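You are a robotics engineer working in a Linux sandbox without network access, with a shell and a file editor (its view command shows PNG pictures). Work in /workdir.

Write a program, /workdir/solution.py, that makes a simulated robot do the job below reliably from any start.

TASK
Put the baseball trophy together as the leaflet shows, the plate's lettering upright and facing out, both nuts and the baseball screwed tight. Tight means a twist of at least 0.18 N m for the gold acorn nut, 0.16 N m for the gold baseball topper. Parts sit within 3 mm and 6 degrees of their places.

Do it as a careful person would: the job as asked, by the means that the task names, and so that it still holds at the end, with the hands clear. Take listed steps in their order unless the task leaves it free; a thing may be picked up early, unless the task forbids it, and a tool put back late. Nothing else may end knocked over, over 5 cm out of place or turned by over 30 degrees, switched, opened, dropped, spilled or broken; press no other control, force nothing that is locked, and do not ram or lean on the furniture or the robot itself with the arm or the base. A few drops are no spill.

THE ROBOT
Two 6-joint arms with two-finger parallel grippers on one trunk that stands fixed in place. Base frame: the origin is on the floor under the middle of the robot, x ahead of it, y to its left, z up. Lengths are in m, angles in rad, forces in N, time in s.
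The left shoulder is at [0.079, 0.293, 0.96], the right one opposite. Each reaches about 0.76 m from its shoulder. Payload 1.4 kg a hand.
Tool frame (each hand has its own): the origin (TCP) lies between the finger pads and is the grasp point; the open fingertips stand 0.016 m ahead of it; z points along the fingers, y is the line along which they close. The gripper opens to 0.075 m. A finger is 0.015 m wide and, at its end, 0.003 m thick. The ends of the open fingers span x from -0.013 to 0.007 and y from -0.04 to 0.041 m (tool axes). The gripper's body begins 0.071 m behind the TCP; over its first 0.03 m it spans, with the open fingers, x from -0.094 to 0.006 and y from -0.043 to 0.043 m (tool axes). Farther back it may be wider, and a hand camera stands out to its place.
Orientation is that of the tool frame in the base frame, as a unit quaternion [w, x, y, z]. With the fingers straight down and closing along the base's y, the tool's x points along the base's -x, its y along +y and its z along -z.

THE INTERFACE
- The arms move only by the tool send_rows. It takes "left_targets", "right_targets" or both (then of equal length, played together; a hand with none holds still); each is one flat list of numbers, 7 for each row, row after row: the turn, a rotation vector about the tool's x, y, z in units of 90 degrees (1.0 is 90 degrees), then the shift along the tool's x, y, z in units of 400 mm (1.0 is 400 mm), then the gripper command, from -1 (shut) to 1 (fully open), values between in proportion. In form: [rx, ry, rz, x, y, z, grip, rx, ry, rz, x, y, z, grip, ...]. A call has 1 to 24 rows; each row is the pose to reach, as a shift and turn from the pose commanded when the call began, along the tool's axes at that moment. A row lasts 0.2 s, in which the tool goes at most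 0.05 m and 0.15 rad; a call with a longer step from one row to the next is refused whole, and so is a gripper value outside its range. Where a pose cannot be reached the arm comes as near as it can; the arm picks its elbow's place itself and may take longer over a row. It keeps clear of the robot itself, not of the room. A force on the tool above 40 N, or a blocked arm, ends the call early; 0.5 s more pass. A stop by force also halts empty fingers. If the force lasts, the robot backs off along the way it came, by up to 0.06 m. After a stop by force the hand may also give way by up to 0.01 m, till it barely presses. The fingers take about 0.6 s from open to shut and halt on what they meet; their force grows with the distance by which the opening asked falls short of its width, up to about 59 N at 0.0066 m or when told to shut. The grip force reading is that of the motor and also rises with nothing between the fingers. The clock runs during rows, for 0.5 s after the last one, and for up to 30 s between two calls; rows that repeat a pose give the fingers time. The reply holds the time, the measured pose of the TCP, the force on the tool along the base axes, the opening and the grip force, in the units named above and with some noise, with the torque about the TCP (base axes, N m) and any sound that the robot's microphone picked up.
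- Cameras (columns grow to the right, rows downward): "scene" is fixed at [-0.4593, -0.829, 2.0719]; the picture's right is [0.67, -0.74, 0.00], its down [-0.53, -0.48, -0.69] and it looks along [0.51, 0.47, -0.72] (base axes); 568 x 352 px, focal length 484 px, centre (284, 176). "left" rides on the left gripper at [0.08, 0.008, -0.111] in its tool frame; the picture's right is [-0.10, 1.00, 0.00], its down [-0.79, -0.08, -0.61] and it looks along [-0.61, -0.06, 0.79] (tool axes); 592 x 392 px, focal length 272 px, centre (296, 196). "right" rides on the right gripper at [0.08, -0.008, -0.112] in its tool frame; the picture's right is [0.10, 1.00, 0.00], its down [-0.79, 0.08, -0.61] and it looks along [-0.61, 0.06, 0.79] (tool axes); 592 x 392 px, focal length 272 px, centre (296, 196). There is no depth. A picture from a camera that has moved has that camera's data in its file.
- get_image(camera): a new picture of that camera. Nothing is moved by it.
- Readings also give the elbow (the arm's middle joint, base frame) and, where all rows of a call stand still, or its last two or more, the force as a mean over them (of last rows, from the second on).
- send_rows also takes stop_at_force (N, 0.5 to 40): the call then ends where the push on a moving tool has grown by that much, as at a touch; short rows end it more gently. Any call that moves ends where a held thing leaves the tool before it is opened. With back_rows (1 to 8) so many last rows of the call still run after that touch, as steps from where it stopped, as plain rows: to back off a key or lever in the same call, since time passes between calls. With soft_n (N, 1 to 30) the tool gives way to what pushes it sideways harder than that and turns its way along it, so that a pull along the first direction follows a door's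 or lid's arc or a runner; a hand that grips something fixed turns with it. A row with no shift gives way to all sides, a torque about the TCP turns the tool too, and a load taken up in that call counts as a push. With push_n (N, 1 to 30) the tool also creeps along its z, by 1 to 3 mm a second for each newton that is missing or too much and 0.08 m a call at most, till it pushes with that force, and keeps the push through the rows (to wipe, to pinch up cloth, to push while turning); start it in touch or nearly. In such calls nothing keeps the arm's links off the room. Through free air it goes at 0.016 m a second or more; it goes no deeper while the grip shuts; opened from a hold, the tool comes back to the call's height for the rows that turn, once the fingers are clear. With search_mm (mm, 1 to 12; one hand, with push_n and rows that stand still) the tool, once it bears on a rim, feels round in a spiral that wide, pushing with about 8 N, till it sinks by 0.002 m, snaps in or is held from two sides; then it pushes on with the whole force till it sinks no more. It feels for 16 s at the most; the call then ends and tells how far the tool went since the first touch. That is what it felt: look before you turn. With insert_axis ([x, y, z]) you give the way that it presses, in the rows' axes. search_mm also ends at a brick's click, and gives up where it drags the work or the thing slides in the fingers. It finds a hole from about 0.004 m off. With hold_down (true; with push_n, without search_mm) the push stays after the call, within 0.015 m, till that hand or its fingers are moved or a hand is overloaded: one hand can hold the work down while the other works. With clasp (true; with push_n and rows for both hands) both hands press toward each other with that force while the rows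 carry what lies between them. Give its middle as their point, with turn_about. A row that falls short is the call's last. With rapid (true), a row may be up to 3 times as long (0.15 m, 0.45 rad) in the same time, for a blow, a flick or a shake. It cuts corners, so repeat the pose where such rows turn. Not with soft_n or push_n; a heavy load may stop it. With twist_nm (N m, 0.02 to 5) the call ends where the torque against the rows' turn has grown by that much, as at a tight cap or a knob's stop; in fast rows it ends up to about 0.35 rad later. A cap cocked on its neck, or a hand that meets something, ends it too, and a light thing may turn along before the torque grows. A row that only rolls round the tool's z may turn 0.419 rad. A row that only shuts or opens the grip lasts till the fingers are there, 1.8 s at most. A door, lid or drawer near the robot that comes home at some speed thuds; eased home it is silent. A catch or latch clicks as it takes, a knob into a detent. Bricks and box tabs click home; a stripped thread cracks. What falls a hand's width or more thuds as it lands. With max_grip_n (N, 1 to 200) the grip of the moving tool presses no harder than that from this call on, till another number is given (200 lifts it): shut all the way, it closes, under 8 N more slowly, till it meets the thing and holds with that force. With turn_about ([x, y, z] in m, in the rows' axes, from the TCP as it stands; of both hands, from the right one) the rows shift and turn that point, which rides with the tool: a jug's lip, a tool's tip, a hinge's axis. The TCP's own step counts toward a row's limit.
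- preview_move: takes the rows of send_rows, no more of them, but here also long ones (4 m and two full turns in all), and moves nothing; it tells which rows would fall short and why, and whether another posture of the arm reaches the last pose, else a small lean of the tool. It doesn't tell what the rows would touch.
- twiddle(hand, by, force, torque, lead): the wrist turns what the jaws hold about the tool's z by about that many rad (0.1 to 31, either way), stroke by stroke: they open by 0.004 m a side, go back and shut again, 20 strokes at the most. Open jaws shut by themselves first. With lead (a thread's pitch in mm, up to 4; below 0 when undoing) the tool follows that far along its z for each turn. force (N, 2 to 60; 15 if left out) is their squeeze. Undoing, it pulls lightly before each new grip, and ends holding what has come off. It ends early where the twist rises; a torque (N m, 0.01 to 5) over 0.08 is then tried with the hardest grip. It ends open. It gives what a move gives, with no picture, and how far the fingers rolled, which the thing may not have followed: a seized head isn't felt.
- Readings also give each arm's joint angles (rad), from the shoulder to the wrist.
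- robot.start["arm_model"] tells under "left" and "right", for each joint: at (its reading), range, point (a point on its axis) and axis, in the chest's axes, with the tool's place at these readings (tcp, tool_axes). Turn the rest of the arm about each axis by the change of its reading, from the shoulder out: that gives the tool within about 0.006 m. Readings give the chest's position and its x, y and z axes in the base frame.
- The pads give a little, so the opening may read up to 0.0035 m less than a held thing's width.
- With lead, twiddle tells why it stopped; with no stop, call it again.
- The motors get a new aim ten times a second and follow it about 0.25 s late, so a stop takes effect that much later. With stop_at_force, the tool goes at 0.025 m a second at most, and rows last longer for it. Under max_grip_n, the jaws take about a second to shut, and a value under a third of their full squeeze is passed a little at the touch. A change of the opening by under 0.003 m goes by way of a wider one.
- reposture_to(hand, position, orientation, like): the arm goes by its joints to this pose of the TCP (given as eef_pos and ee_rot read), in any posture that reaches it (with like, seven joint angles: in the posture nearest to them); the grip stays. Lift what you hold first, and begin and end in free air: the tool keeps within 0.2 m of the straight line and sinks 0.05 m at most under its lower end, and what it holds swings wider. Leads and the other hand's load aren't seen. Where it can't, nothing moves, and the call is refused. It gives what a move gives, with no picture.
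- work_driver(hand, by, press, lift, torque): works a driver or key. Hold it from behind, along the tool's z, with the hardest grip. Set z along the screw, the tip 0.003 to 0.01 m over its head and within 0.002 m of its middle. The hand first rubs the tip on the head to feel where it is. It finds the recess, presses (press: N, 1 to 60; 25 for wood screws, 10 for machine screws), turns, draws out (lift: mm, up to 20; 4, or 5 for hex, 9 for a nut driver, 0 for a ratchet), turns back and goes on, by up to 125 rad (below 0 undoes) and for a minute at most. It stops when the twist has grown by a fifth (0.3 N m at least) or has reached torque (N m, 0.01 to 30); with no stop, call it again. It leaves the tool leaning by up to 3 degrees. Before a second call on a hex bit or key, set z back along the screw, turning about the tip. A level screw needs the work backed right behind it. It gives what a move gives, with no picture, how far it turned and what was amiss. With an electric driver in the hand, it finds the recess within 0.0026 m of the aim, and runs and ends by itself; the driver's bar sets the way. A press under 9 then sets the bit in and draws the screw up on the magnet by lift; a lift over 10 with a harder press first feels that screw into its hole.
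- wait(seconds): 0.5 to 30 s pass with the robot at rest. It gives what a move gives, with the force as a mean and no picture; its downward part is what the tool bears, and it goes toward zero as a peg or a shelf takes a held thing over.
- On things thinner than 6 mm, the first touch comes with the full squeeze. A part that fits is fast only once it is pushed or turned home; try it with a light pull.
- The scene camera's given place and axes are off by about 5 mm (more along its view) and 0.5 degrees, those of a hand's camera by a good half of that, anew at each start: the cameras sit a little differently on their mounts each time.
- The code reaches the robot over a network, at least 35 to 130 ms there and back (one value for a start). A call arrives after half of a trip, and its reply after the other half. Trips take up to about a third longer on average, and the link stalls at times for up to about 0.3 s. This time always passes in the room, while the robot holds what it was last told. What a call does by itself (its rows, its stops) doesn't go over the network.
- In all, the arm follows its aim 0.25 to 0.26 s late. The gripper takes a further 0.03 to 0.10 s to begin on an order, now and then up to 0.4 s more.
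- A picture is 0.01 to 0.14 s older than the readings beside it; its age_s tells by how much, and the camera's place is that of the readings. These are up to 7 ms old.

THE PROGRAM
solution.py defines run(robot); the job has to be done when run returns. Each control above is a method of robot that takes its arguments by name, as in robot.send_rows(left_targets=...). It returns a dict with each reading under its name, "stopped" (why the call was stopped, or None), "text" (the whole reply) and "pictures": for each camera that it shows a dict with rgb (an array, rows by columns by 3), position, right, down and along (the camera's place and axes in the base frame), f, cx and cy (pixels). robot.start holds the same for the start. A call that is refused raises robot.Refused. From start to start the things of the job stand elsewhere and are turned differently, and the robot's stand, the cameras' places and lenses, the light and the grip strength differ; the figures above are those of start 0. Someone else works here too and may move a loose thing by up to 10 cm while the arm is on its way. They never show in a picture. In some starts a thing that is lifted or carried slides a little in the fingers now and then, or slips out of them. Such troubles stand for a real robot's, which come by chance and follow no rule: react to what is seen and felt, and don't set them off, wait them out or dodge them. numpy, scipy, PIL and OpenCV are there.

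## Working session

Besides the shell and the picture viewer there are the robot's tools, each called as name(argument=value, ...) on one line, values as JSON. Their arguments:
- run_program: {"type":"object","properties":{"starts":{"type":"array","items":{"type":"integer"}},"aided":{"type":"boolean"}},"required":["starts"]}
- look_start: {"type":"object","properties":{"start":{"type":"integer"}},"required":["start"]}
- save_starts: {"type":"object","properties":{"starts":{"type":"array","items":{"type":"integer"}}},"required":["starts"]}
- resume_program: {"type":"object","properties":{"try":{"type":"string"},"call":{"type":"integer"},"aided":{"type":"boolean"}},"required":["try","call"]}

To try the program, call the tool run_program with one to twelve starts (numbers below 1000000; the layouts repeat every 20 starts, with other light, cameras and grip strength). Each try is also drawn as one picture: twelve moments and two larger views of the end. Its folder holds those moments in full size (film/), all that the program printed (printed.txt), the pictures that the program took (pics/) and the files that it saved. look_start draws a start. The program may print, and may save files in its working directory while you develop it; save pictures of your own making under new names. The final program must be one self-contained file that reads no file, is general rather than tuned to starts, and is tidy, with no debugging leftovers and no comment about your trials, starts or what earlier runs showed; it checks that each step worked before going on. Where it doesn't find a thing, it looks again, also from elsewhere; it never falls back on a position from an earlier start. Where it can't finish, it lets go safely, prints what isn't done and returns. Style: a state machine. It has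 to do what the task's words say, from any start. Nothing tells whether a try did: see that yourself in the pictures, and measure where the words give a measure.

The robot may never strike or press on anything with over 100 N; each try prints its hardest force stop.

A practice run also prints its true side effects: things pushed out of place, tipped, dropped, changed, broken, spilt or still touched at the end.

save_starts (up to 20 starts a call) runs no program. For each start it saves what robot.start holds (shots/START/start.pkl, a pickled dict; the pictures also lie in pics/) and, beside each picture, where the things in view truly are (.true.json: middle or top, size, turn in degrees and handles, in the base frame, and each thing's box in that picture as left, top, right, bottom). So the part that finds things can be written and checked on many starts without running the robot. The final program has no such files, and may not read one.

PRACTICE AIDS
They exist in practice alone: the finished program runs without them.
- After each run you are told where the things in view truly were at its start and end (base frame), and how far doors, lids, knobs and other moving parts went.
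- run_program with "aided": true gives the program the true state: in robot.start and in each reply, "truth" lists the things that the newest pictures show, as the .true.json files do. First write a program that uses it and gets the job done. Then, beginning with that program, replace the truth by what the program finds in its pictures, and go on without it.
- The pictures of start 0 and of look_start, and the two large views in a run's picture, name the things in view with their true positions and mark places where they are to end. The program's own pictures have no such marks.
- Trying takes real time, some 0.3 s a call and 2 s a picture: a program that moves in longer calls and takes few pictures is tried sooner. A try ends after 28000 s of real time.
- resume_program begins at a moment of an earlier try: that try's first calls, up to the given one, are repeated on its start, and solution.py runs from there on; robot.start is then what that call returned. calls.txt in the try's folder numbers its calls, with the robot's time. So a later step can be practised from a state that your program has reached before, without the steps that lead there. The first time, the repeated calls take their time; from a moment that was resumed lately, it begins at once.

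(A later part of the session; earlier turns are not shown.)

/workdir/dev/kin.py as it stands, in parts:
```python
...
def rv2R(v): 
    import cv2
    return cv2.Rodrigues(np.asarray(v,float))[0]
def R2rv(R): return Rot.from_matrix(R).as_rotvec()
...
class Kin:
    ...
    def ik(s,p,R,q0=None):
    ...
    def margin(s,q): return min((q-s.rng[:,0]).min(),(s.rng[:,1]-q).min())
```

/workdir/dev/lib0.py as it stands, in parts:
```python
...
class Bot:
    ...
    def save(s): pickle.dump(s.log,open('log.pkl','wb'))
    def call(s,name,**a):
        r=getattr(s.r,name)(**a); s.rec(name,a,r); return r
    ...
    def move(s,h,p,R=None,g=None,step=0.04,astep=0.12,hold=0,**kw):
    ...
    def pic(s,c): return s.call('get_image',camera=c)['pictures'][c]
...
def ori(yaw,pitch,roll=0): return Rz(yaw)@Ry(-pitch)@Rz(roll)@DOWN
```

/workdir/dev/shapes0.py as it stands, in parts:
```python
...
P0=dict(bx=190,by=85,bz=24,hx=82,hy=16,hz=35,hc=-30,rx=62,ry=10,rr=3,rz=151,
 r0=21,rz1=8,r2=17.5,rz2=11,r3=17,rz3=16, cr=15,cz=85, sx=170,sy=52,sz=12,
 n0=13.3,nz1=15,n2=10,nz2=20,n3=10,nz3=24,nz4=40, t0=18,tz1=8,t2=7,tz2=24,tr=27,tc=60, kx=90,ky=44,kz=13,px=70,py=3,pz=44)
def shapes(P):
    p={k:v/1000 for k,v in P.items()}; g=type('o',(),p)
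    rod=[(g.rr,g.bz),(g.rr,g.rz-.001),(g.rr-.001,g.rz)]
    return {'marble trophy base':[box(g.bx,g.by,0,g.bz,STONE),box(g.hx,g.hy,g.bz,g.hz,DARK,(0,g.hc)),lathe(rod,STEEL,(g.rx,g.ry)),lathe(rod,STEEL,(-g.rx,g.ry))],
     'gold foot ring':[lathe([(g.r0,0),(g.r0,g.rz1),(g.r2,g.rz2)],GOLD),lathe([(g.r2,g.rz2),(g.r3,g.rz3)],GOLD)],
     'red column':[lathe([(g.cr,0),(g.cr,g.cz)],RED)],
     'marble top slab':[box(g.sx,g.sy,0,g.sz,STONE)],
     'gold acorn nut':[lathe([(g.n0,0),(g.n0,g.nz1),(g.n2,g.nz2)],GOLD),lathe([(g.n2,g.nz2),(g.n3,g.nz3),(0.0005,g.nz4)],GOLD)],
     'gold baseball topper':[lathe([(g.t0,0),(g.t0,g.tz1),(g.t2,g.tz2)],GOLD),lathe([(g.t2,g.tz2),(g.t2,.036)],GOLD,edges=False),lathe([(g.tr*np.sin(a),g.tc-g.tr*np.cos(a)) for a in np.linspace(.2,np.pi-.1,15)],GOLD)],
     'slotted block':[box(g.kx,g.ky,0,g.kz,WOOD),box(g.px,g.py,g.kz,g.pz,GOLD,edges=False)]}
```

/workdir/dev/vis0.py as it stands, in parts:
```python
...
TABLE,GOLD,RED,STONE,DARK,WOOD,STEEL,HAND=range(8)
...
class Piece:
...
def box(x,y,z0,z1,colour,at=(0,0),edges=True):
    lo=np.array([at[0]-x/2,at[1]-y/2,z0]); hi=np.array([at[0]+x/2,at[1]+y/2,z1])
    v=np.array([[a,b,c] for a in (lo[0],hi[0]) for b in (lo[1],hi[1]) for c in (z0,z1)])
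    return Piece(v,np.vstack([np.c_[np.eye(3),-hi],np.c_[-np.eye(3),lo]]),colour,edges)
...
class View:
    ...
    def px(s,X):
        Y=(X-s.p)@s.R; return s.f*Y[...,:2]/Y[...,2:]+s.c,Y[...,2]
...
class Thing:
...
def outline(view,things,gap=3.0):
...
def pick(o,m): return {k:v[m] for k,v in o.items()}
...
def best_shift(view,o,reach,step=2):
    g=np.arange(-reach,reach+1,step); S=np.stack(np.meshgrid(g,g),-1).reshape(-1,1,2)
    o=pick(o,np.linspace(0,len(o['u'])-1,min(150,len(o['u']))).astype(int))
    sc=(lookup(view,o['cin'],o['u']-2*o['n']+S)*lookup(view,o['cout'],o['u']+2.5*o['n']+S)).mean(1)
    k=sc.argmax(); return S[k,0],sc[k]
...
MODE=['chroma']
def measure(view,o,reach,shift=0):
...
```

View /workdir/tmp/a.png

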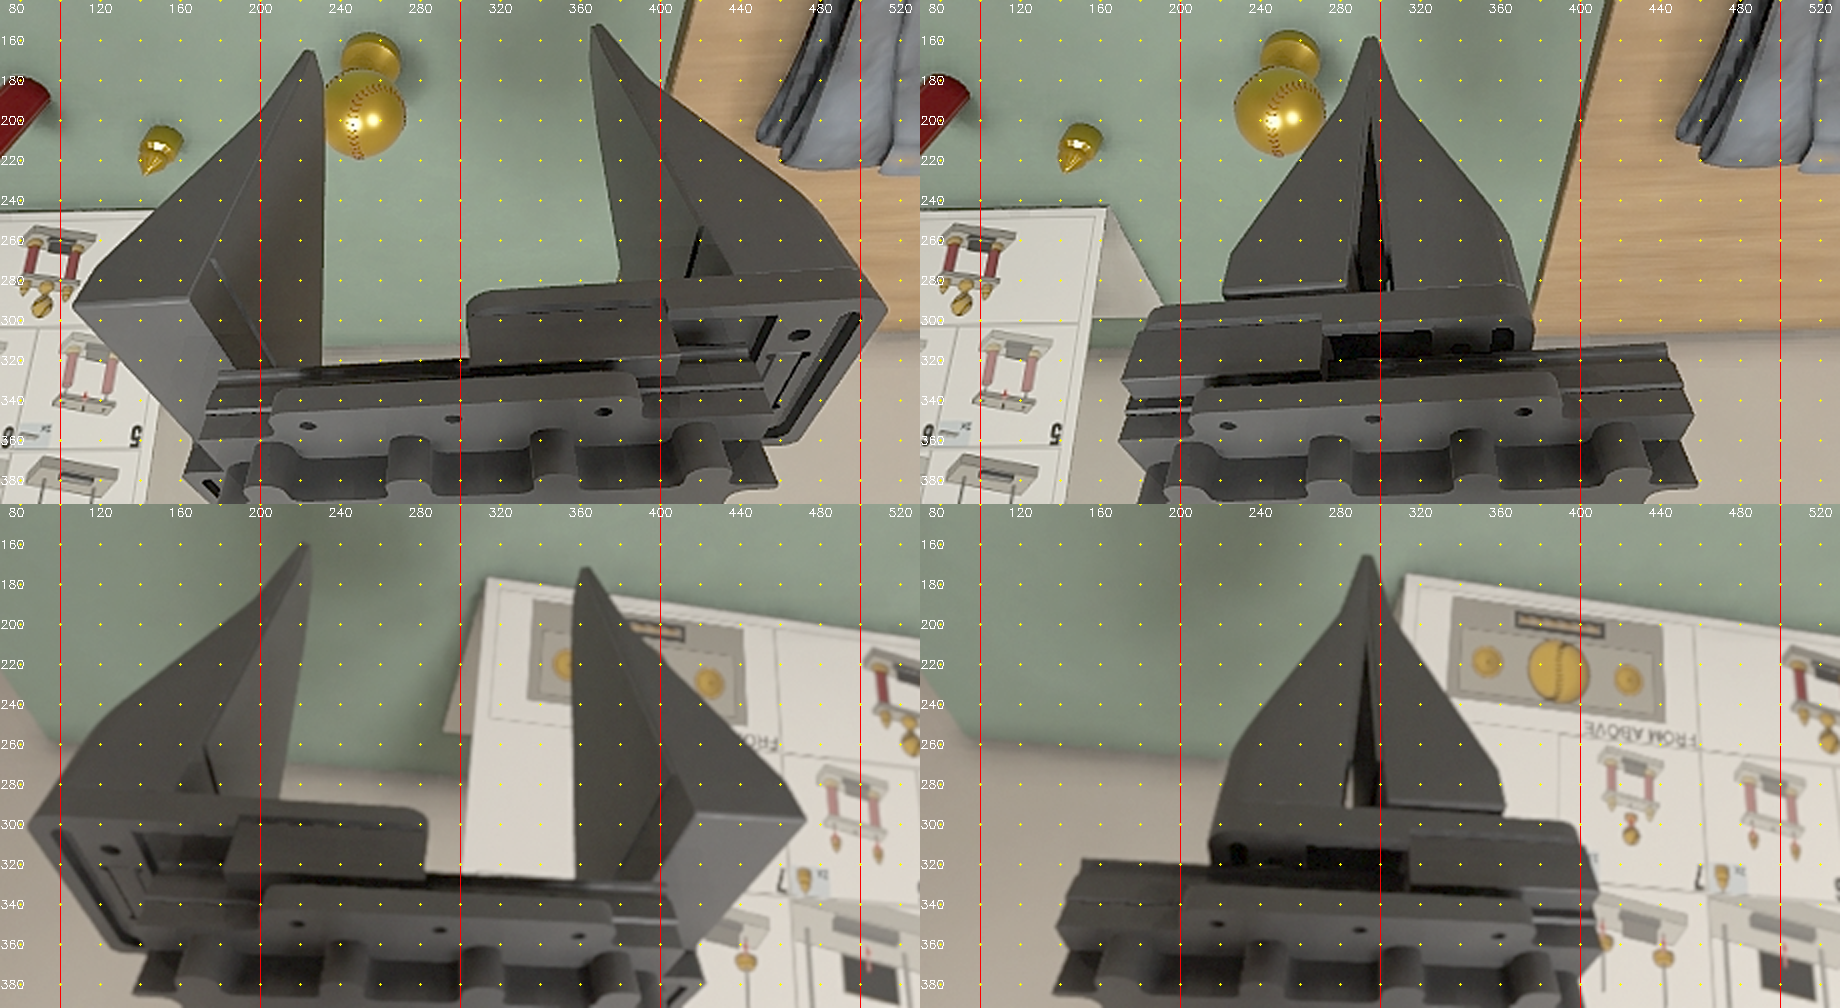

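```bash
cd /workdir; cat > tmp/fing4.py <<'E'
import sys; sys.path.insert(0,'dev')
from vis0 import *
np.set_printoptions(linewidth=200,suppress=True,precision=1)
Rc=np.array([[-0.099, 0.995, 0.0], [-0.789, -0.078, -0.61], [-0.607, -0.06, 0.792]]).T; pc=np.array([.0793,.0082,-.1125])
ray=lambda u: Rc@np.array([(u[0]-295.5)/271.9,(u[1]-195.5)/271.9,1])
for s,a,b in [(-1,(224,165),(294,158.5)),(-1,(203,194),(284,190)),(-1,(117,275),(226,266)),(-1,(107,293),(221,288)),(-1,(165,289),(283,285)),(1,(369,152),(298,158.5)),(1,(395,181),(310,189)),(1,(476,239),(364,257)),(1,(513,295),(377,305))]:
    A=np.c_[ray(a),-ray(b)]; t=np.linalg.lstsq(A,np.array([0,s*.0375,0]),rcond=None)[0]
    print(s,1000*(pc+t[1]*ray(b)))
for s,us,y in [(-1,[(227,165),(231,182),(232,220)],.0375),(-1,[(231,324)],.039),(1,[(365,153),(364.5,168),(370,215)],.0375),(1,[(380,282)],.039)]:
    for u in us: r=ray(u); print(s,u,1000*(pc+r*(s*y-pc[1])/r[1]))
for u,z in [((303,290),-.071),((305,322),-.08),((180,325),-.08),((455,312),-.08),((160,375),-.1),((460,385),-.1)]:
    r=ray(u); print(u,1000*(pc+r*(0.004-pc[0])/r[0]))
E
python3 tmp/fing4.py
```

```text
-1 [ 8.2  0.4 12.2]
-1 [  7.2  -4.2 -13.6]
-1 [  8.9 -21.7 -55.8]
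-1 [  7.2 -22.3 -62.8]
-1 [  7.5  -2.7 -63.3]
1 [ 6.6  2.4 14.6]
1 [  7.    7.6 -14.2]
1 [  5.1  24.  -52.6]
1 [  5.1  24.3 -70. ]
-1 (227, 165) [  4.6 -37.5  17.7]
-1 (231, 182) [ -5.8 -37.5  16.1]
-1 (232, 220) [-20.7 -37.5  -0. ]
-1 (231, 324) [-56.3 -39.  -41.1]
1 (365, 153) [ 7.1 37.5 13.4]
1 (364.5, 168) [-1.5 37.5 12.3]
1 (370, 215) [-18.5  37.5  -6.6]
1 (380, 282) [-42.7  39.  -30.4]
(303, 290) [  4.    3.1 -63.1]
(305, 322) [  4.    3.5 -73.4]
(180, 325) [  4.  -33.4 -72.4]
(455, 312) [  4.   45.  -72.7]
(160, 375) [  4.  -34.2 -85.3]
(460, 385) [  4.   38.4 -89.8]
```

```bash
cd /workdir; cat >> dev/shapes0.py <<'E'
from scipy.spatial import ConvexHull
def hull(v,colour,edges=False):
    v=np.array(v,float); return Piece(v,np.unique(np.round(ConvexHull(v).equations,7),axis=0),colour,edges)
def hand_pieces(gap,m=0.003):
    out=[box(.1+m,.086+2*m,-.11,-.062+m,HAND,(-.044,0),False)]
    for s in (-1,1):
        a=[(x+sx*m,s*(gap/2+y+sy*m),z+sz*m) for x,y,z,sx,sy,sz in [(.007,0,.015,1,-1,1),(.007,.003,.015,1,1,1),(-.005,0,.015,-1,-1,1),(.007,.006,-.014,1,1,0),(-.032,0,-.014,-1,-1,1),(.007,0,-.014,1,-1,0)]]
        b=[(x+sx*m,s*(gap/2+y+sy*m),z+sz*m) for x,y,z,sx,sy,sz in [(.007,.006,-.014,1,1,1),(-.032,0,-.014,-1,-1,1),(.007,0,-.014,1,-1,0),(.007,.024,-.053,1,1,1),(.007,.024,-.072,1,1,-1),(.007,0,-.072,1,-1,-1),(-.085,0,-.072,-1,-1,0),(-.085,.024,-.072,-1,1,0)]]
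        out+=[hull(a,HAND),hull(b,HAND)]
    return out
E
cat > dev/ba0.py <<'E'
import sys; sys.path.insert(0,'/workdir/dev')
from shapes0 import *
import pickle, vis0
from PIL import Image
np.set_printoptions(linewidth=200,suppress=True,precision=2)
def load(run):
    L=pickle.load(open(run+'/log.pkl','rb')); V=[]
    st=L[0][3]; truth={}
    for n,a,c,r in L:
        if n!='get_image': last=r
        for t in r.get('truth',[]): truth.setdefault((t['name'],tuple(t['centre'])),t)
        if n=='get_image' and a['camera']!='scene':
            h=a['camera']; v=View(r['pictures'][h]); v.hand=h; v.rd=last; v.R0,v.p0=v.R.copy(),v.p.copy()
            Rt=q2R(last[h+'_ee_rot']); pt=np.array(last[h+'_eef_pos'])
            v.Rm=v.R.T@Rt; v.pm=v.R.T@(pt-v.p); v.hp=hand_pieces(last[h+'_finger_gap']); v.cmd=c[h]; V.append(v)
    return st,V,list(truth.values())
def mk(truth,P):
    S=shapes(P); T=[]
    for t in truth:
        if t['name'] in S: x=Thing(t['name'],S[t['name']],[t['centre'][0],t['centre'][1],.72],Rz(np.radians(t['yaw']))); x.p0=x.p.copy(); x.yaw0=x.yaw=np.radians(t['yaw']); T.append(x)
    return T
def scene(v,T): return T+[Thing('hand',v.hp,v.p+v.R@v.pm,v.R@v.Rm)]
def jac(v,Xw,n):
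    Y=(Xw-v.p)@v.R; z=Y[:,2]
    g=np.c_[n*(v.f/z)[:,None],-(n*Y[:,:2]).sum(1)*v.f/z**2]@v.R.T   # d r / d Xw
    return g,np.c_[-g,-np.cross(Xw-v.p,g)]
def world(T,o):
    R=np.array([t.R for t in T])[o['t']]; p=np.array([t.p for t in T])[o['t']]
    return np.einsum('nij,nj->ni',R,o['X'])+p
def fitcam(v,T,o,sig):
    for it in range(6):
        X=world(T,o); r=((v.px(X)[0]-o['m'])*o['n']).sum(1); g,Jc=jac(v,X,o['n'])
        w=1/(1+(r/(sig*(4 if it<2 else 1)))**2)
        Pi=np.diag([1/.01**2]*3+[1/.1**2]*3); x=np.r_[v.p-v.p0,R2rv(v.R@v.R0.T)]
        d=-np.linalg.solve(Jc.T*w@Jc/4+Pi,Jc.T@(w*r)/4+Pi@x); v.p=v.p+d[:3]; v.R=rv2R(d[3:])@v.R
    return r
def init(v,T):
    o=outline(v,scene(v,T)); best=(-1,)
    for roll in np.arange(-.09,.091,.03):
        o2=dict(o); Q=Rz(roll)[:2,:2]; o2['u']=(o['u']-v.c)@Q.T+v.c
        sh,sc=best_shift(v,o2,36,3)
        if sc>best[0]: best=(sc,sh,o2)
    o['m']=best[2]['u']+best[1]; fitcam(v,T,o,10)
    for rep in range(2):
        o=outline(v,scene(v,T)); sh=np.zeros_like(o['u'])
        for i in np.unique(o['t']):
            m=o['t']==i
            if m.sum()>10: sh[m]=best_shift(v,pick(o,m),10,1)[0]
        fitcam(v,T,measure(v,o,4,sh),2)
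    for reach in (5,3,2): v.o=measure(v,outline(v,scene(v,T)),reach); r=fitcam(v,T,v.o,1)
    return best[0],len(r),np.median(abs(r))
def draw(v,T,sc=2,o=None):
    im=cv2.resize(v.rgb,None,fx=sc,fy=sc,interpolation=cv2.INTER_CUBIC)
    for u in outline(v,scene(v,T))['u']: im[int((u[1]+.5)*sc),int((u[0]+.5)*sc)]=(0,255,255)
    for u in (o or v.o)['m']: im[int((u[1]+.5)*sc),int((u[0]+.5)*sc)]=(255,0,255)
    return im[::-1,::-1]
def bundle(sets,P,free,iters=6,sig=.5):
    for it in range(iters):
        S0=shapes(P); dS={}
        for k in free: Q=dict(P); Q[k]+=.05; dS[k]=shapes(Q)
        nf=len(free); Hs=np.eye(nf)/3**2; bs=np.array([(P[k]-P0[k])/3**2 for k in free]); keep=[]; allr=[]
        for V,T in sets:
            for t in T: t.pieces=S0[t.name]
            N=nf+3*len(T)+6*len(V); H=np.zeros((N,N)); b=np.zeros(N)
            for i,t in enumerate(T):
                k=nf+3*i; w=np.array([1/.0003**2]*2+[1/.005**2]); H[k:k+3,k:k+3]+=np.diag(w); b[k:k+3]+=w*np.r_[(t.p-t.p0)[:2],t.yaw-t.yaw0]
            for iv,v in enumerate(V):
                o=v.o=measure(v,outline(v,scene(v,T)),3 if it<2 else 2); X=world(T,o); r=((v.px(X)[0]-o['m'])*o['n']).sum(1); g,Jc=jac(v,X,o['n'])
                Jm=np.zeros((len(r),N)); k=nf+3*len(T)+6*iv; Jm[:,k:k+6]=Jc
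                for i,t in enumerate(T):
                    m=np.flatnonzero(o['t']==i); Jm[m,nf+3*i]=g[m,0]; Jm[m,nf+3*i+1]=g[m,1]
                    if 'marble' in t.name or 'block' in t.name: Jm[m,nf+3*i+2]=np.cross(X[m]-t.p,g[m])[:,2]
                    for j in np.unique(o['j'][m]):
                        mm=m[o['j'][m]==j]
                        for f,key in enumerate(free):
                            dv=(dS[key][t.name][j].v-t.pieces[j].v)/.05
                            if np.any(dv): Jm[mm,f]=(((1-o['w'][mm,None])*dv[o['a'][mm]]+o['w'][mm,None]*dv[o['b'][mm]])@t.R.T*g[mm]).sum(1)
                w=1/(1+(r/(sig*(3 if it<2 else 1)))**2); H+=Jm.T*w@Jm; b+=Jm.T@(w*r); v.r=r; allr.append(np.c_[r,o['cin'],o['cout']])
                Pi=np.array([1/.01**2]*3+[1/.1**2]*3); H[k:k+6,k:k+6]+=np.diag(Pi); b[k:k+6]+=Pi*np.r_[v.p-v.p0,R2rv(v.R@v.R0.T)]
                v.H=Jc.T*w@Jc+np.diag(Pi)
            Hi=np.linalg.inv(H[nf:,nf:]); Hs+=H[:nf,:nf]-H[:nf,nf:]@Hi@H[nf:,:nf]; bs=bs+b[:nf]-H[:nf,nf:]@Hi@b[nf:]; keep.append((Hi,H,b))
        ds=-np.linalg.solve(Hs,bs)
        for f,key in enumerate(free): P[key]+=ds[f]
        for (V,T),(Hi,H,b) in zip(sets,keep):
            d=-Hi@(b[nf:]+H[nf:,:nf]@ds)
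            for i,t in enumerate(T): t.p[:2]+=d[3*i:3*i+2]; t.yaw+=d[3*i+2]; t.R=Rz(t.yaw)
            for iv,v in enumerate(V): k=3*len(T)+6*iv; v.p=v.p+d[k:k+3]; v.R=rv2R(d[k+3:k+6])@v.R
        A=np.vstack(allr)
    print('res',{c:(int((A[:,1]==c).sum()),round(float(np.median(A[A[:,1]==c,0])),2),round(float(np.median(abs(A[A[:,1]==c,0]))),2)) for c in np.unique(A[:,1]).astype(int).tolist()})
    print({k:round(float(P[k]),2) for k in free})
if __name__=='__main__':
    st,V,truth=load('runs/005_start16'); P=dict(P0); T=mk(truth,P)
    for v in V: print(init(v,T),1000*(v.p-v.p0),np.degrees(R2rv(v.R@v.R0.T)))
    free=[k for k in P if k not in('bx','px','py','pz','n3','nz3')]
    for mode in ('chroma','local'):
        vis0.MODE[0]=mode; bundle([(V,T)],P,free)
    for v in V: print(len(v.r),round(np.median(abs(v.r)),2),1000*(v.p-v.p0),np.degrees(R2rv(v.R@v.R0.T)))
    Image.fromarray(np.vstack([np.hstack([draw(V[i],T)[150:,150:1050] for i in row]) for row in ((3,6),(8,0))])).save('tmp/a.png')
E
time python3 dev/ba0.py
```

```text
(np.float32(0.5899255), 434, np.float64(0.5592155499479826)) [-4.56  1.51  0.29] [ 0.16 -1.14 -0.45]
(np.float32(0.55741554), 432, np.float64(0.6249315855901488)) [-6.28  1.08 -1.24] [ 0.13 -1.47 -0.53]
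(np.float32(0.5368048), 451, np.float64(0.7116473737312167)) [-8.05  0.55 -1.25] [ 0.2  -1.71 -0.16]
(np.float32(0.60739166), 401, np.float64(0.393174319253812)) [-6.73 -1.8   1.32] [ 0.14 -1.2  -0.53]
(np.float32(0.4854951), 480, np.float64(0.5342878853405799)) [-2.47  5.03  2.37] [ 0.1  -0.87 -0.31]
(np.float32(0.6042282), 304, np.float64(0.3171119402042537)) [-7.55 -2.38  3.78] [-0.28 -1.66 -0.5 ]
(np.float32(0.6065643), 298, np.float64(0.24861389453965274)) [-6.9   1.67  0.74] [ 0.2  -1.01 -0.27]
(np.float32(0.52396476), 299, np.float64(0.24076317739915828)) [-7.11  3.37  2.89] [ 0.   -0.78 -0.14]
(np.float32(0.48505443), 342, np.float64(0.4868316286796708)) [-9.    2.64 -0.37] [ 0.01 -1.58 -0.6 ]
(np.float32(0.44577545), 283, np.float64(0.4777701611781634)) [-8.64  2.4  -1.28] [-0.02 -1.91 -0.43]
(np.float32(0.6972442), 446, np.float64(0.5025258790182621)) [-7.    3.18 -0.71] [-0.07 -1.84 -0.28]
(np.float32(0.6150304), 241, np.float64(0.16895437831947474)) [-8.15 -4.63 -2.75] [ 1.59 -2.35  0.36]
(np.float32(0.42422527), 172, np.float64(0.2689356183575292)) [-5.96  1.1  -1.59] [ 0.38 -1.68 -0.01]
(np.float32(0.5375645), 415, np.float64(0.48832245919697614)) [-6.87  0.11  0.74] [ 0.24 -1.47 -0.15]
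(np.float32(0.40033227), 453, np.float64(0.46936546693095116)) [-8.36  0.59 -2.77] [ 0.23 -1.95 -0.24]
(np.float32(0.6053361), 259, np.float64(0.426960952756487)) [-4.68  4.59  1.28] [-0.42 -0.94 -0.84]
(np.float32(0.44341925), 253, np.float64(0.2742872846906434)) [-9.67  5.19 -3.34] [-0.42 -2.39 -0.73]
(np.float32(0.468019), 371, np.float64(0.5630970017946512)) [-8.71  0.87  0.22] [ 0.19 -1.75 -0.47]
(np.float32(0.42126438), 334, np.float64(0.5046622816887316)) [-8.5   0.72 -0.14] [ 0.3  -1.51 -0.41]
(np.float32(0.5717431), 262, np.float64(0.4217737848204935)) [6.58 7.45 1.06] [ 1.55  1.65 -1.09]
(np.float32(0.52255636), 332, np.float64(0.355799220529633)) [ 5.77  9.34 -0.57] [ 2.35  2.08 -0.72]
(np.float32(0.55494016), 192, np.float64(0.3964155773239354)) [6.99 4.22 3.41] [-0.21  2.27 -0.85]
(np.float32(0.48851958), 155, np.float64(0.23531599605078735)) [-2.84  5.02 -1.6 ] [ 1.56  0.11 -1.55]
res {1: (1942, 0.04, 0.26), 2: (1108, 0.03, 0.25), 3: (3206, 0.0, 0.15), 4: (893, 0.01, 0.17), 5: (633, -0.02, 0.14), 6: (696, -0.02, 0.22)}
{'by': 83.71, 'bz': 21.87, 'hx': 81.46, 'hy': 14.9, 'hz': 32.32, 'hc': -30.07, 'rx': 62.25, 'ry': 10.03, 'rr': 2.82, 'rz': 149.59, 'r0': 20.39, 'rz1': 7.87, 'r2': 17.54, 'rz2': 10.79, 'r3': 16.77, 'rz3': 14.39, 'cr': 14.05, 'cz': 83.68, 'sx': 169.05, 'sy': 51.01, 'sz': 10.98, 'n0': 12.8, 'nz1': 16.27, 'n2': 8.7, 'nz2': 20.58, 'nz4': 39.31, 't0': 19.04, 'tz1': 9.36, 't2': 6.24, 'tz2': 23.3, 'tr': 26.39, 'tc': 58.98, 'kx': 88.99, 'ky': 43.37, 'kz': 11.85}
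res {1: (1909, -0.01, 0.26), 2: (1026, 0.02, 0.17), 3: (3180, 0.02, 0.2), 4: (876, 0.01, 0.18), 5: (630, 0.0, 0.15), 6: (655, -0.02, 0.25)}
{'by': 83.28, 'bz': 22.11, 'hx': 81.65, 'hy': 14.89, 'hz': 32.59, 'hc': -30.3, 'rx': 62.34, 'ry': 9.85, 'rr': 2.74, 'rz': 150.03, 'r0': 20.61, 'rz1': 7.72, 'r2': 17.95, 'rz2': 10.59, 'r3': 16.77, 'rz3': 14.83, 'cr': 14.4, 'cz': 83.92, 'sx': 168.84, 'sy': 50.73, 'sz': 11.3, 'n0': 13.04, 'nz1': 16.02, 'n2': 9.07, 'nz2': 21.21, 'nz4': 39.9, 't0': 19.54, 'tz1': 10.21, 't2': 6.49, 'tz2': 23.5, 'tr': 26.65, 'tc': 59.31, 'kx': 88.63, 'ky': 43.12, 'kz': 12.44}
439 0.25 [-7.53  1.96 -1.51] [ 0.1  -1.74 -0.56]
476 0.17 [-6.85  0.53 -1.21] [ 0.14 -1.47 -0.51]
448 0.2 [-8.21  0.95 -0.74] [ 0.13 -1.61 -0.35]
378 0.21 [-6.07 -3.03 -1.15] [ 0.33 -1.3  -0.35]
459 0.17 [-2.83  6.12  0.35] [-0.09 -1.14 -0.32]
292 0.31 [-4.65 -6.13 -1.24] [ 0.58 -1.32 -0.4 ]
318 0.13 [-6.16  2.05 -0.55] [ 0.24 -0.93 -0.49]
317 0.12 [-7.49  2.2  -1.75] [ 0.4  -1.26 -0.13]
461 0.18 [-7.32  1.83 -1.51] [ 0.26 -1.44 -0.57]
360 0.21 [-7.95  3.1  -0.53] [-0.03 -1.4  -0.37]
453 0.18 [-7.43  2.02 -1.86] [ 0.09 -1.96 -0.24]
294 0.16 [-6.41  3.18 -1.28] [-0.36 -1.55 -0.64]
245 0.19 [-6.64  0.78 -1.93] [ 0.19 -1.49  0.02]
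441 0.18 [-7.07  1.04 -1.32] [ 0.14 -1.69 -0.3 ]
548 0.3 [-6.02  0.99 -1.77] [ 0.11 -1.35 -0.18]
270 0.25 [-4.81  3.11 -0.57] [-0.13 -1.07 -0.53]
275 0.19 [-6.8   3.7  -2.38] [ 0.02 -1.4  -0.55]
369 0.3 [-7.02  0.72  0.2 ] [ 0.24 -1.48 -0.47]
378 0.35 [-7.16  0.51 -1.15] [ 0.18 -1.46 -0.35]
326 0.14 [ 5.76  7.78 -2.64] [ 1.68  1.14 -1.21]
390 0.18 [ 7.08  9.67 -3.27] [ 2.7   1.9  -0.86]
175 0.33 [7.1  6.58 1.32] [-0.88  2.26 -1.06]
164 0.26 [ 0.8   6.2  -0.12] [ 0.42  1.67 -1.34]
real	0m14.106s
user	0m20.721s
sys	0m0.367s
```

View /workdir/tmp/a.png

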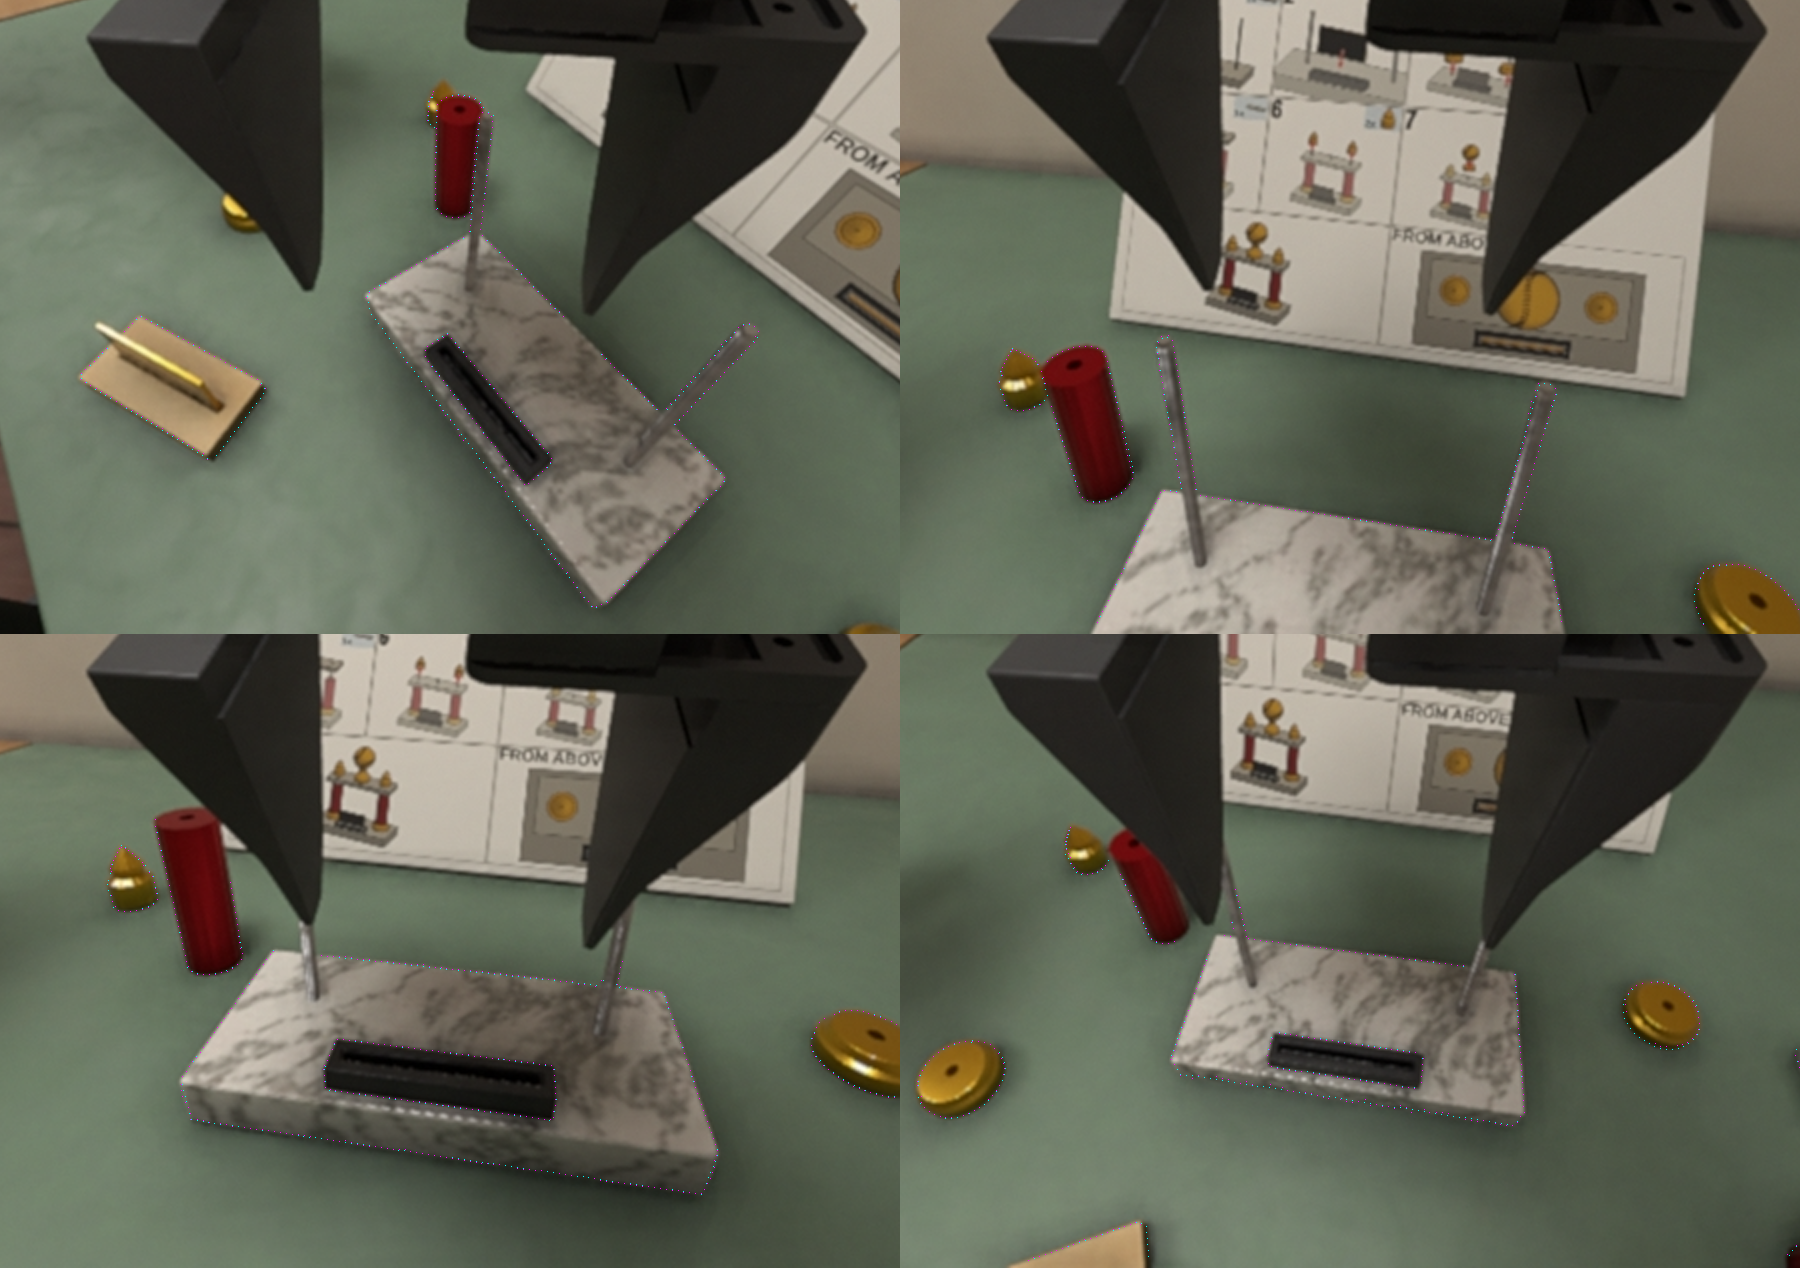

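```bash
cd /workdir; cat > solution.py <<'E'
import sys; sys.path.insert(0,'/workdir/dev')
from lib0 import *
def run(robot):
    b=Bot(robot); rng=np.random.default_rng(1)
    try:
        b.move('left',[0.25,0.45,0.95],ori(0.6,0.1)); b.move('right',[0.25,-0.45,0.95],ori(-0.6,0.1))
        r=b.call('get_image',camera='scene')
        B=[np.array(t['centre']) for t in r['truth']+robot.start['truth'] if 'base' in t['name']]
        B=B[0] if B else np.array([0.55,-0.1,0.8])
        for h,sg in (('right',-1),('left',1)):
            for g in (-1,0,1):
                b.move(h,b.cmd[h][0],g=g,hold=3); b.pic(h)
            n=0
            while n<20:
                p=B+[rng.uniform(-0.25,0.0),sg*rng.uniform(-0.03,0.3),0]; p[2]=rng.uniform(0.91,0.97)
                az=np.arctan2(p[1]-0.3*sg,p[0]-0.06)
                aim=np.arctan2(B[1]+sg*0.1-p[1],B[0]+0.08-p[0])
                R=ori(az,rng.uniform(-0.2,0.35),aim-az+rng.uniform(-0.7,0.7))
                q,ok=b.kin[h].ik(p,R,b.q(h))
                if not ok or b.kin[h].margin(q)<0.08 or np.hypot(p[0]-.06,p[1]-.3*sg)<0.27: continue
                if b.move(h,p,R,hold=1) is None: continue
                b.pic(h); n+=1
                if n%4==0:
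                    b.move(h,p,rv2R(rng.normal(size=3)*0.06)@R); b.move(h,p,R,hold=1); b.pic(h)
            b.move(h,[0.25,0.45*sg,0.95],ori(0.6*sg,0.1))
    finally: b.save()
E
```

```text
(no output)
```

run_program(starts=[2,3,6,10,14], aided=true)

```text
start 2: the program ran to its end; ended at 142 s after 126 calls; force stops 0; side effects: none; picture: runs/008_start2/film.png
truly, at the start (base frame, m): lettered plate middle [0.395, 0.182, 0.744], turned -93.0 degrees; gold foot ring middle [0.55, 0.197, 0.728], turned 13.0 degrees; red column middle [0.609, 0.155, 0.762], turned 140.0 degrees; gold foot ring middle [0.544, -0.179, 0.728], turned 35.0 degrees; red column middle [0.411, -0.41, 0.762], turned 146.0 degrees; marble top slab middle [0.479, -0.308, 0.733], turned -47.0 degrees; gold acorn nut middle [0.41, 0.305, 0.74], turned -108.0 degrees; gold acorn nut middle [0.375, -0.147, 0.74], turned 104.0 degrees; gold baseball topper middle [0.418, 0.418, 0.763], turned -67.0 degrees; slotted block middle [0.395, 0.182, 0.726], turned -93.0 degrees; marble trophy base middle [0.504, -0.021, 0.796], turned -93.0 degrees
truly, at the end (base frame, m): gold foot ring middle [0.55, 0.197, 0.728], turned 13.0 degrees; red column middle [0.609, 0.155, 0.762], turned 140.0 degrees; gold foot ring middle [0.544, -0.179, 0.728], turned 35.0 degrees; red column middle [0.411, -0.41, 0.762], turned 146.0 degrees; marble top slab middle [0.479, -0.308, 0.733], turned -47.0 degrees; gold acorn nut middle [0.41, 0.305, 0.74], turned -108.0 degrees; gold baseball topper middle [0.418, 0.418, 0.763], turned -67.0 degrees
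UNREACHABLE right [0.276 0.155 0.96 ] [1.08 1.15 0.13 1.65 1.55 0.51]

start 3: the program ran to its end; ended at 145 s after 127 calls; force stops 0; side effects: none; picture: runs/008_start3/film.png
truly, at the start (base frame, m): lettered plate middle [0.471, 0.112, 0.744], turned -85.0 degrees; gold foot ring middle [0.631, 0.106, 0.728], turned 60.0 degrees; red column middle [0.431, -0.005, 0.762], turned -175.0 degrees; gold foot ring middle [0.486, -0.258, 0.728], turned 58.0 degrees; red column middle [0.436, -0.311, 0.762], turned -30.0 degrees; marble top slab middle [0.532, -0.466, 0.733], turned 86.0 degrees; gold acorn nut middle [0.596, 0.228, 0.74], turned -158.0 degrees; gold acorn nut middle [0.383, -0.204, 0.74], turned 95.0 degrees; gold baseball topper middle [0.447, 0.243, 0.763], turned -135.0 degrees; slotted block middle [0.471, 0.112, 0.726], turned -85.0 degrees; marble trophy base middle [0.575, -0.091, 0.796], turned -93.0 degrees
truly, at the end (base frame, m): lettered plate middle [0.471, 0.112, 0.744], turned -85.0 degrees; gold foot ring middle [0.631, 0.106, 0.728], turned 60.0 degrees; red column middle [0.431, -0.005, 0.762], turned -175.0 degrees; gold foot ring middle [0.486, -0.258, 0.728], turned 58.0 degrees; red column middle [0.436, -0.311, 0.762], turned -30.0 degrees; marble top slab middle [0.532, -0.466, 0.733], turned 86.0 degrees; gold acorn nut middle [0.596, 0.228, 0.74], turned -158.0 degrees; gold acorn nut middle [0.383, -0.204, 0.74], turned 95.0 degrees; gold baseball topper middle [0.447, 0.243, 0.763], turned -135.0 degrees

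start 6: the program ran to its end; ended at 136 s after 127 calls; force stops 0; side effects: none; picture: runs/008_start6/film.png
truly, at the start (base frame, m): lettered plate middle [0.376, 0.044, 0.744], turned -105.0 degrees; gold foot ring middle [0.438, -0.021, 0.728], turned 51.0 degrees; red column middle [0.358, -0.124, 0.762], turned 50.0 degrees; gold foot ring middle [0.401, -0.376, 0.728], turned 16.0 degrees; red column middle [0.636, -0.521, 0.762], turned 116.0 degrees; marble top slab middle [0.303, -0.478, 0.733], turned -106.0 degrees; gold acorn nut middle [0.543, 0.156, 0.74], turned -82.0 degrees; gold acorn nut middle [0.467, -0.544, 0.74], turned -157.0 degrees; gold baseball topper middle [0.586, 0.073, 0.763], turned -118.0 degrees; slotted block middle [0.376, 0.044, 0.726], turned -105.0 degrees; marble trophy base middle [0.468, -0.198, 0.796], turned -93.0 degrees; leaflet middle [0.745, -0.213, 0.853], turned -94.0 degrees
truly, at the end (base frame, m): lettered plate middle [0.376, 0.044, 0.744], turned -105.0 degrees; gold foot ring middle [0.438, -0.021, 0.728], turned 51.0 degrees; red column middle [0.358, -0.124, 0.762], turned 50.0 degrees; gold foot ring middle [0.401, -0.376, 0.728], turned 16.0 degrees; red column middle [0.636, -0.521, 0.762], turned 116.0 degrees; marble top slab middle [0.303, -0.478, 0.733], turned -106.0 degrees; gold acorn nut middle [0.543, 0.156, 0.74], turned -82.0 degrees; gold acorn nut middle [0.467, -0.544, 0.74], turned -157.0 degrees; gold baseball topper middle [0.586, 0.073, 0.763], turned -118.0 degrees; folded grey jeans middle [0.515, 0.572, 0.76], turned -92.0 degrees; folded grey jeans middle [0.523, 0.573, 0.733], turned -95.0 degrees; marble trophy base middle [0.468, -0.198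, 0.796], turned -93.0 degrees

start 10: the program ran to its end; ended at 149 s after 127 calls; force stops 0; side effects: none; picture: runs/008_start10/film.png
truly, at the start (base frame, m): lettered plate middle [0.391, 0.22, 0.744], turned -68.0 degrees; gold foot ring middle [0.525, 0.178, 0.728], turned 55.0 degrees; red column middle [0.441, 0.114, 0.762], turned -42.0 degrees; gold foot ring middle [0.555, -0.202, 0.728], turned 54.0 degrees; red column middle [0.557, -0.281, 0.762], turned 44.0 degrees; marble top slab middle [0.375, -0.239, 0.733], turned -69.0 degrees; gold acorn nut middle [0.382, 0.083, 0.74], turned -38.0 degrees; gold acorn nut middle [0.61, -0.318, 0.74], turned -68.0 degrees; gold baseball topper middle [0.448, 0.415, 0.763], turned 38.0 degrees; slotted block middle [0.391, 0.22, 0.726], turned -68.0 degrees; marble trophy base middle [0.504, -0.021, 0.796], turned -93.0 degrees
truly, at the end (base frame, m): lettered plate middle [0.391, 0.22, 0.744], turned -68.0 degrees; gold foot ring middle [0.525, 0.178, 0.728], turned 55.0 degrees; red column middle [0.441, 0.114, 0.762], turned -42.0 degrees; gold foot ring middle [0.555, -0.202, 0.728], turned 54.0 degrees; red column middle [0.557, -0.281, 0.762], turned 44.0 degrees; marble top slab middle [0.375, -0.239, 0.733], turned -69.0 degrees; gold acorn nut middle [0.382, 0.083, 0.74], turned -38.0 degrees; gold acorn nut middle [0.61, -0.318, 0.74], turned -68.0 degrees; gold baseball topper middle [0.448, 0.415, 0.763], turned 38.0 degrees; slotted block middle [0.391, 0.22, 0.726], turned -68.0 degrees

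start 14: the program ran to its end; ended at 143 s after 126 calls; force stops 0; side effects: none; picture: runs/008_start14/film.png
truly, at the start (base frame, m): lettered plate middle [0.38, -0.01, 0.744], turned -125.0 degrees; gold foot ring middle [0.468, 0.027, 0.728], turned 58.0 degrees; red column middle [0.582, 0.138, 0.762], turned 50.0 degrees; gold foot ring middle [0.488, -0.342, 0.728], turned 34.0 degrees; red column middle [0.547, -0.401, 0.762], turned -170.0 degrees; marble top slab middle [0.385, -0.443, 0.733], turned -86.0 degrees; gold acorn nut middle [0.58, 0.024, 0.74], turned 67.0 degrees; gold acorn nut middle [0.574, -0.458, 0.74], turned 153.0 degrees; gold baseball topper middle [0.441, 0.284, 0.763], turned 88.0 degrees; slotted block middle [0.38, -0.01, 0.726], turned -125.0 degrees; marble trophy base middle [0.504, -0.162, 0.796], turned -93.0 degrees
truly, at the end (base frame, m): lettered plate middle [0.38, -0.01, 0.744], turned -125.0 degrees; red column middle [0.582, 0.138, 0.762], turned 50.0 degrees; gold foot ring middle [0.488, -0.342, 0.728], turned 34.0 degrees; red column middle [0.547, -0.401, 0.762], turned -170.0 degrees; marble top slab middle [0.385, -0.443, 0.733], turned -86.0 degrees; gold acorn nut middle [0.58, 0.024, 0.74], turned 67.0 degrees; gold baseball topper middle [0.441, 0.284, 0.763], turned 88.0 degrees; folded grey jeans middle [0.55, 0.607, 0.76], turned -92.0 degrees; folded grey jeans middle [0.558, 0.608, 0.733], turned -95.0 degrees; marble trophy base middle [0.504, -0.162, 0.796], turned -93.0 degrees
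UNREACHABLE right [0.349 0.047 0.931] [0.82 0.95 0.63 1.53 1.56 0.57]
```

```bash
cd /workdir; python3 - <<'E'
s=open('dev/shapes0.py').read()
s=s.replace("kx=90,","lx=420,ly0=-96,lz0=1,ly1=96,lz1=264,kx=90,")
s=s.replace("     'slotted block'","     'leaflet':[hull([(sx*g.lx/2,y+d*.8,z-d*.6) for sx in (-1,1) for y,z in ((g.ly0,g.lz0),(g.ly1,g.lz1)) for d in (0,.001)],STONE,True)],\n     'slotted block'")
open('dev/shapes0.py','w').write(s)
s=open('dev/ba0.py').read()
s=s.replace("""    for t in truth:
        if t['name'] in S""","""    if not any(t['name']=='leaflet' for t in truth):
        B=[t for t in truth if 'base' in t['name']][0]['centre']; truth=truth+[dict(name='leaflet',centre=[B[0]+.277,B[1]-.028],yaw=-94.5,guess=1)]
    for t in truth:
        if t['name'] in S""")
s=s.replace("x.p0=x.p.copy();","x.p0=x.p.copy(); x.guess='guess' in t;")
s=s.replace("w=np.array([1/.0003**2]*2+[1/.005**2]);","w=np.array([1/.0003**2]*2+[1/.005**2])/(1e4 if t.guess else 1);")
s=s.replace("or 'block' in t.name:","or 'block' in t.name or t.name=='leaflet':")
s=s[:s.index("if __name__")]
s+='''
def find_leaflet(V,T):
    t=[t for t in T if t.name=='leaflet'][0]
    for reach in (25,15,8,4):
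        H=np.eye(3)*1e2; b=np.zeros(3)
        for v in V:
            o=outline(v,scene(v,T)); o=pick(o,(o['t']==T.index(t))&(o['X'][:,2]<.1))
            if len(o['t'])<10: continue
            o=measure(v,o,reach); X=world(T,o); r=((v.px(X)[0]-o['m'])*o['n']).sum(1); g,_=jac(v,X,o['n'])
            Jm=np.c_[g[:,:2],np.cross(X-t.p,g)[:,2]]; w=1/(1+(r/(reach/2))**2); H+=Jm.T*w@Jm; b+=Jm.T@(w*r)
        d=-np.linalg.solve(H,b)*t.guess; t.p[:2]+=d[:2]; t.yaw+=d[2]; t.R=Rz(t.yaw)
    print('leaflet',t.p-t.p0,np.degrees(t.yaw))
if __name__=='__main__':
    P=dict(P0); P.update({'bx':189,'by': 83.71, 'bz': 21.87, 'hx': 81.46, 'hy': 14.9, 'hz': 32.32, 'hc': -30.07, 'rx': 62.25, 'ry': 10.03, 'rr': 2.82, 'rz': 149.59, 'r0': 20.39, 'rz1': 7.87, 'r2': 17.54, 'rz2': 10.79, 'r3': 16.77, 'rz3': 14.39, 'cr': 14.05, 'cz': 83.68, 'sx': 169.05, 'sy': 51.01, 'sz': 10.98, 'n0': 12.8, 'nz1': 16.27, 'n2': 8.7, 'nz2': 20.58, 'nz4': 39.31, 't0': 19.04, 'tz1': 9.36, 't2': 6.24, 'tz2': 23.3, 'tr': 26.39, 'tc': 58.98, 'kx': 88.99, 'ky': 43.37, 'kz': 11.85})
    sets=[]; sts=[]
    for run in ['005_start16']+['008_start%d'%s for s in (2,3,6,10,14)]:
        st,V,truth=load('runs/'+run); T=mk(truth,P); T0=[t for t in T if t.name!='leaflet']; W=[]
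        for v in V:
            try: sc,n,md=init(v,T0)
            except Exception as e: continue
            if sc>.35 and n>200 and md<.6: v.maps=v.maps.astype(np.float16); W.append(v)
        print(run,len(V),len(W)); find_leaflet(W,T); sets.append((W,T)); sts.append(st)
    free=[k for k in P if k not in('px','py','pz','n3','nz3')]
    bundle(sets,P,free,7)
    pickle.dump([(st,[dict(hand=v.hand,R=v.R,p=v.p,R0=v.R0,p0=v.p0,rd={k:x for k,x in v.rd.items() if k!='pictures'},cmd=v.cmd,H=v.H,md=np.median(abs(v.r)),n=len(v.r)) for v in V]) for st,(V,T) in zip(sts,sets)],open('tmp/poses.pkl','wb'))
    for V,T in sets:
        A=np.vstack([np.c_[v.r,v.o['cin']] for v in V]); print({c:(round(float(np.median(A[A[:,1]==c,0])),2),round(float(np.median(abs(A[A[:,1]==c,0]))),2)) for c in np.unique(A[:,1]).astype(int).tolist()})
    Image.fromarray(np.vstack([np.hstack([draw(sets[i][0][j],sets[i][1])[100:,100:1050] for i,j in row]) for row in (((1,8),(2,30)),)])).save('tmp/a.png')
'''
open('dev/ba0.py','w').write(s)
s=open('dev/shapes0.py').read()
E
time python3 dev/ba0.py
```

```text
005_start16 23 21
leaflet [0. 0. 0.] -95.0
008_start2 56 26
leaflet [ 0.16 -0.07  0.  ] -105.68696153649404
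008_start3 56 27
leaflet [-0.08  0.02  0.  ] -55.853499938947834
008_start6 56 47
leaflet [0. 0. 0.] -94.0
008_start10 56 27
leaflet [-0.07 -0.02  0.  ] -99.24030154779184
008_start14 56 35
leaflet [0. 0. 0.] -95.0
res {1: (14971, 0.02, 0.2), 2: (6972, 0.03, 0.24), 3: (21579, 0.02, 0.13), 4: (6595, 0.02, 0.15), 5: (7999, -0.02, 0.15), 6: (5525, 0.1, 0.4)}
{'bx': 189.5, 'by': 83.26, 'bz': 21.86, 'hx': 81.31, 'hy': 15.12, 'hz': 32.15, 'hc': -29.99, 'rx': 62.29, 'ry': 9.52, 'rr': 1.9, 'rz': 150.22, 'r0': 20.28, 'rz1': 8.06, 'r2': 19.26, 'rz2': 9.2, 'r3': 16.41, 'rz3': 14.19, 'cr': 14.07, 'cz': 83.66, 'sx': 168.79, 'sy': 50.77, 'sz': 10.89, 'n0': 12.63, 'nz1': 16.52, 'n2': 7.79, 'nz2': 19.84, 'nz4': 38.98, 't0': 19.16, 'tz1': 9.32, 't2': 6.35, 'tz2': 23.41, 'tr': 26.22, 'tc': 58.59, 'lx': 420.95, 'ly0': -96.31, 'lz0': 3.16, 'ly1': 67.15, 'lz1': 280.97, 'kx': 89.52, 'ky': 43.53, 'kz': 11.55}
{1: (-0.03, 0.27), 2: (0.05, 0.27), 3: (-0.03, 0.14), 4: (0.05, 0.19), 5: (-0.01, 0.12), 6: (-0.81, 0.87)}
{1: (0.11, 0.2), 2: (0.22, 0.24), 3: (0.06, 0.13), 4: (0.13, 0.15), 5: (-0.06, 0.19), 6: (0.24, 0.25)}
{1: (0.04, 0.2), 2: (0.15, 0.25), 3: (0.02, 0.15), 4: (0.16, 0.18), 5: (0.05, 0.17), 6: (0.02, 0.21)}
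{1: (0.03, 0.19), 2: (-0.05, 0.23), 3: (-0.01, 0.13), 4: (-0.07, 0.14), 5: (0.0, 0.15), 6: (0.28, 0.57)}
{1: (-0.1, 0.19), 2: (-0.12, 0.18), 3: (0.11, 0.14), 4: (-0.11, 0.12), 5: (-0.06, 0.12), 6: (0.3, 0.31)}
{1: (0.06, 0.2), 2: (0.3, 0.3), 3: (0.04, 0.13), 4: (0.04, 0.1), 5: (-0.04, 0.16), 6: (-0.02, 0.28)}/workdir/dev/vis0.py:86: RuntimeWarning: Mean of empty slice.
  sc=(lookup(view,o['cin'],o['u']-2*o['n']+S)*lookup(view,o['cout'],o['u']+2.5*o['n']+S)).mean(1)
numpy/_core/_methods.py:136: RuntimeWarning: invalid value encountered in divide
  ret = um.true_divide(
Traceback (most recent call last):
  File "/workdir/dev/ba0.py", line 120, in <module>
    Image.fromarray(np.vstack([np.hstack([draw(sets[i][0][j],sets[i][1])[100:,100:1050] for i,j in row]) for row in (((1,8),(2,30)),)])).save('tmp/a.png')
                                               ~~~~~~~~~~^^^
IndexError: list index out of range

real	2m15.524s
user	2m53.431s
sys	0m2.980s
```

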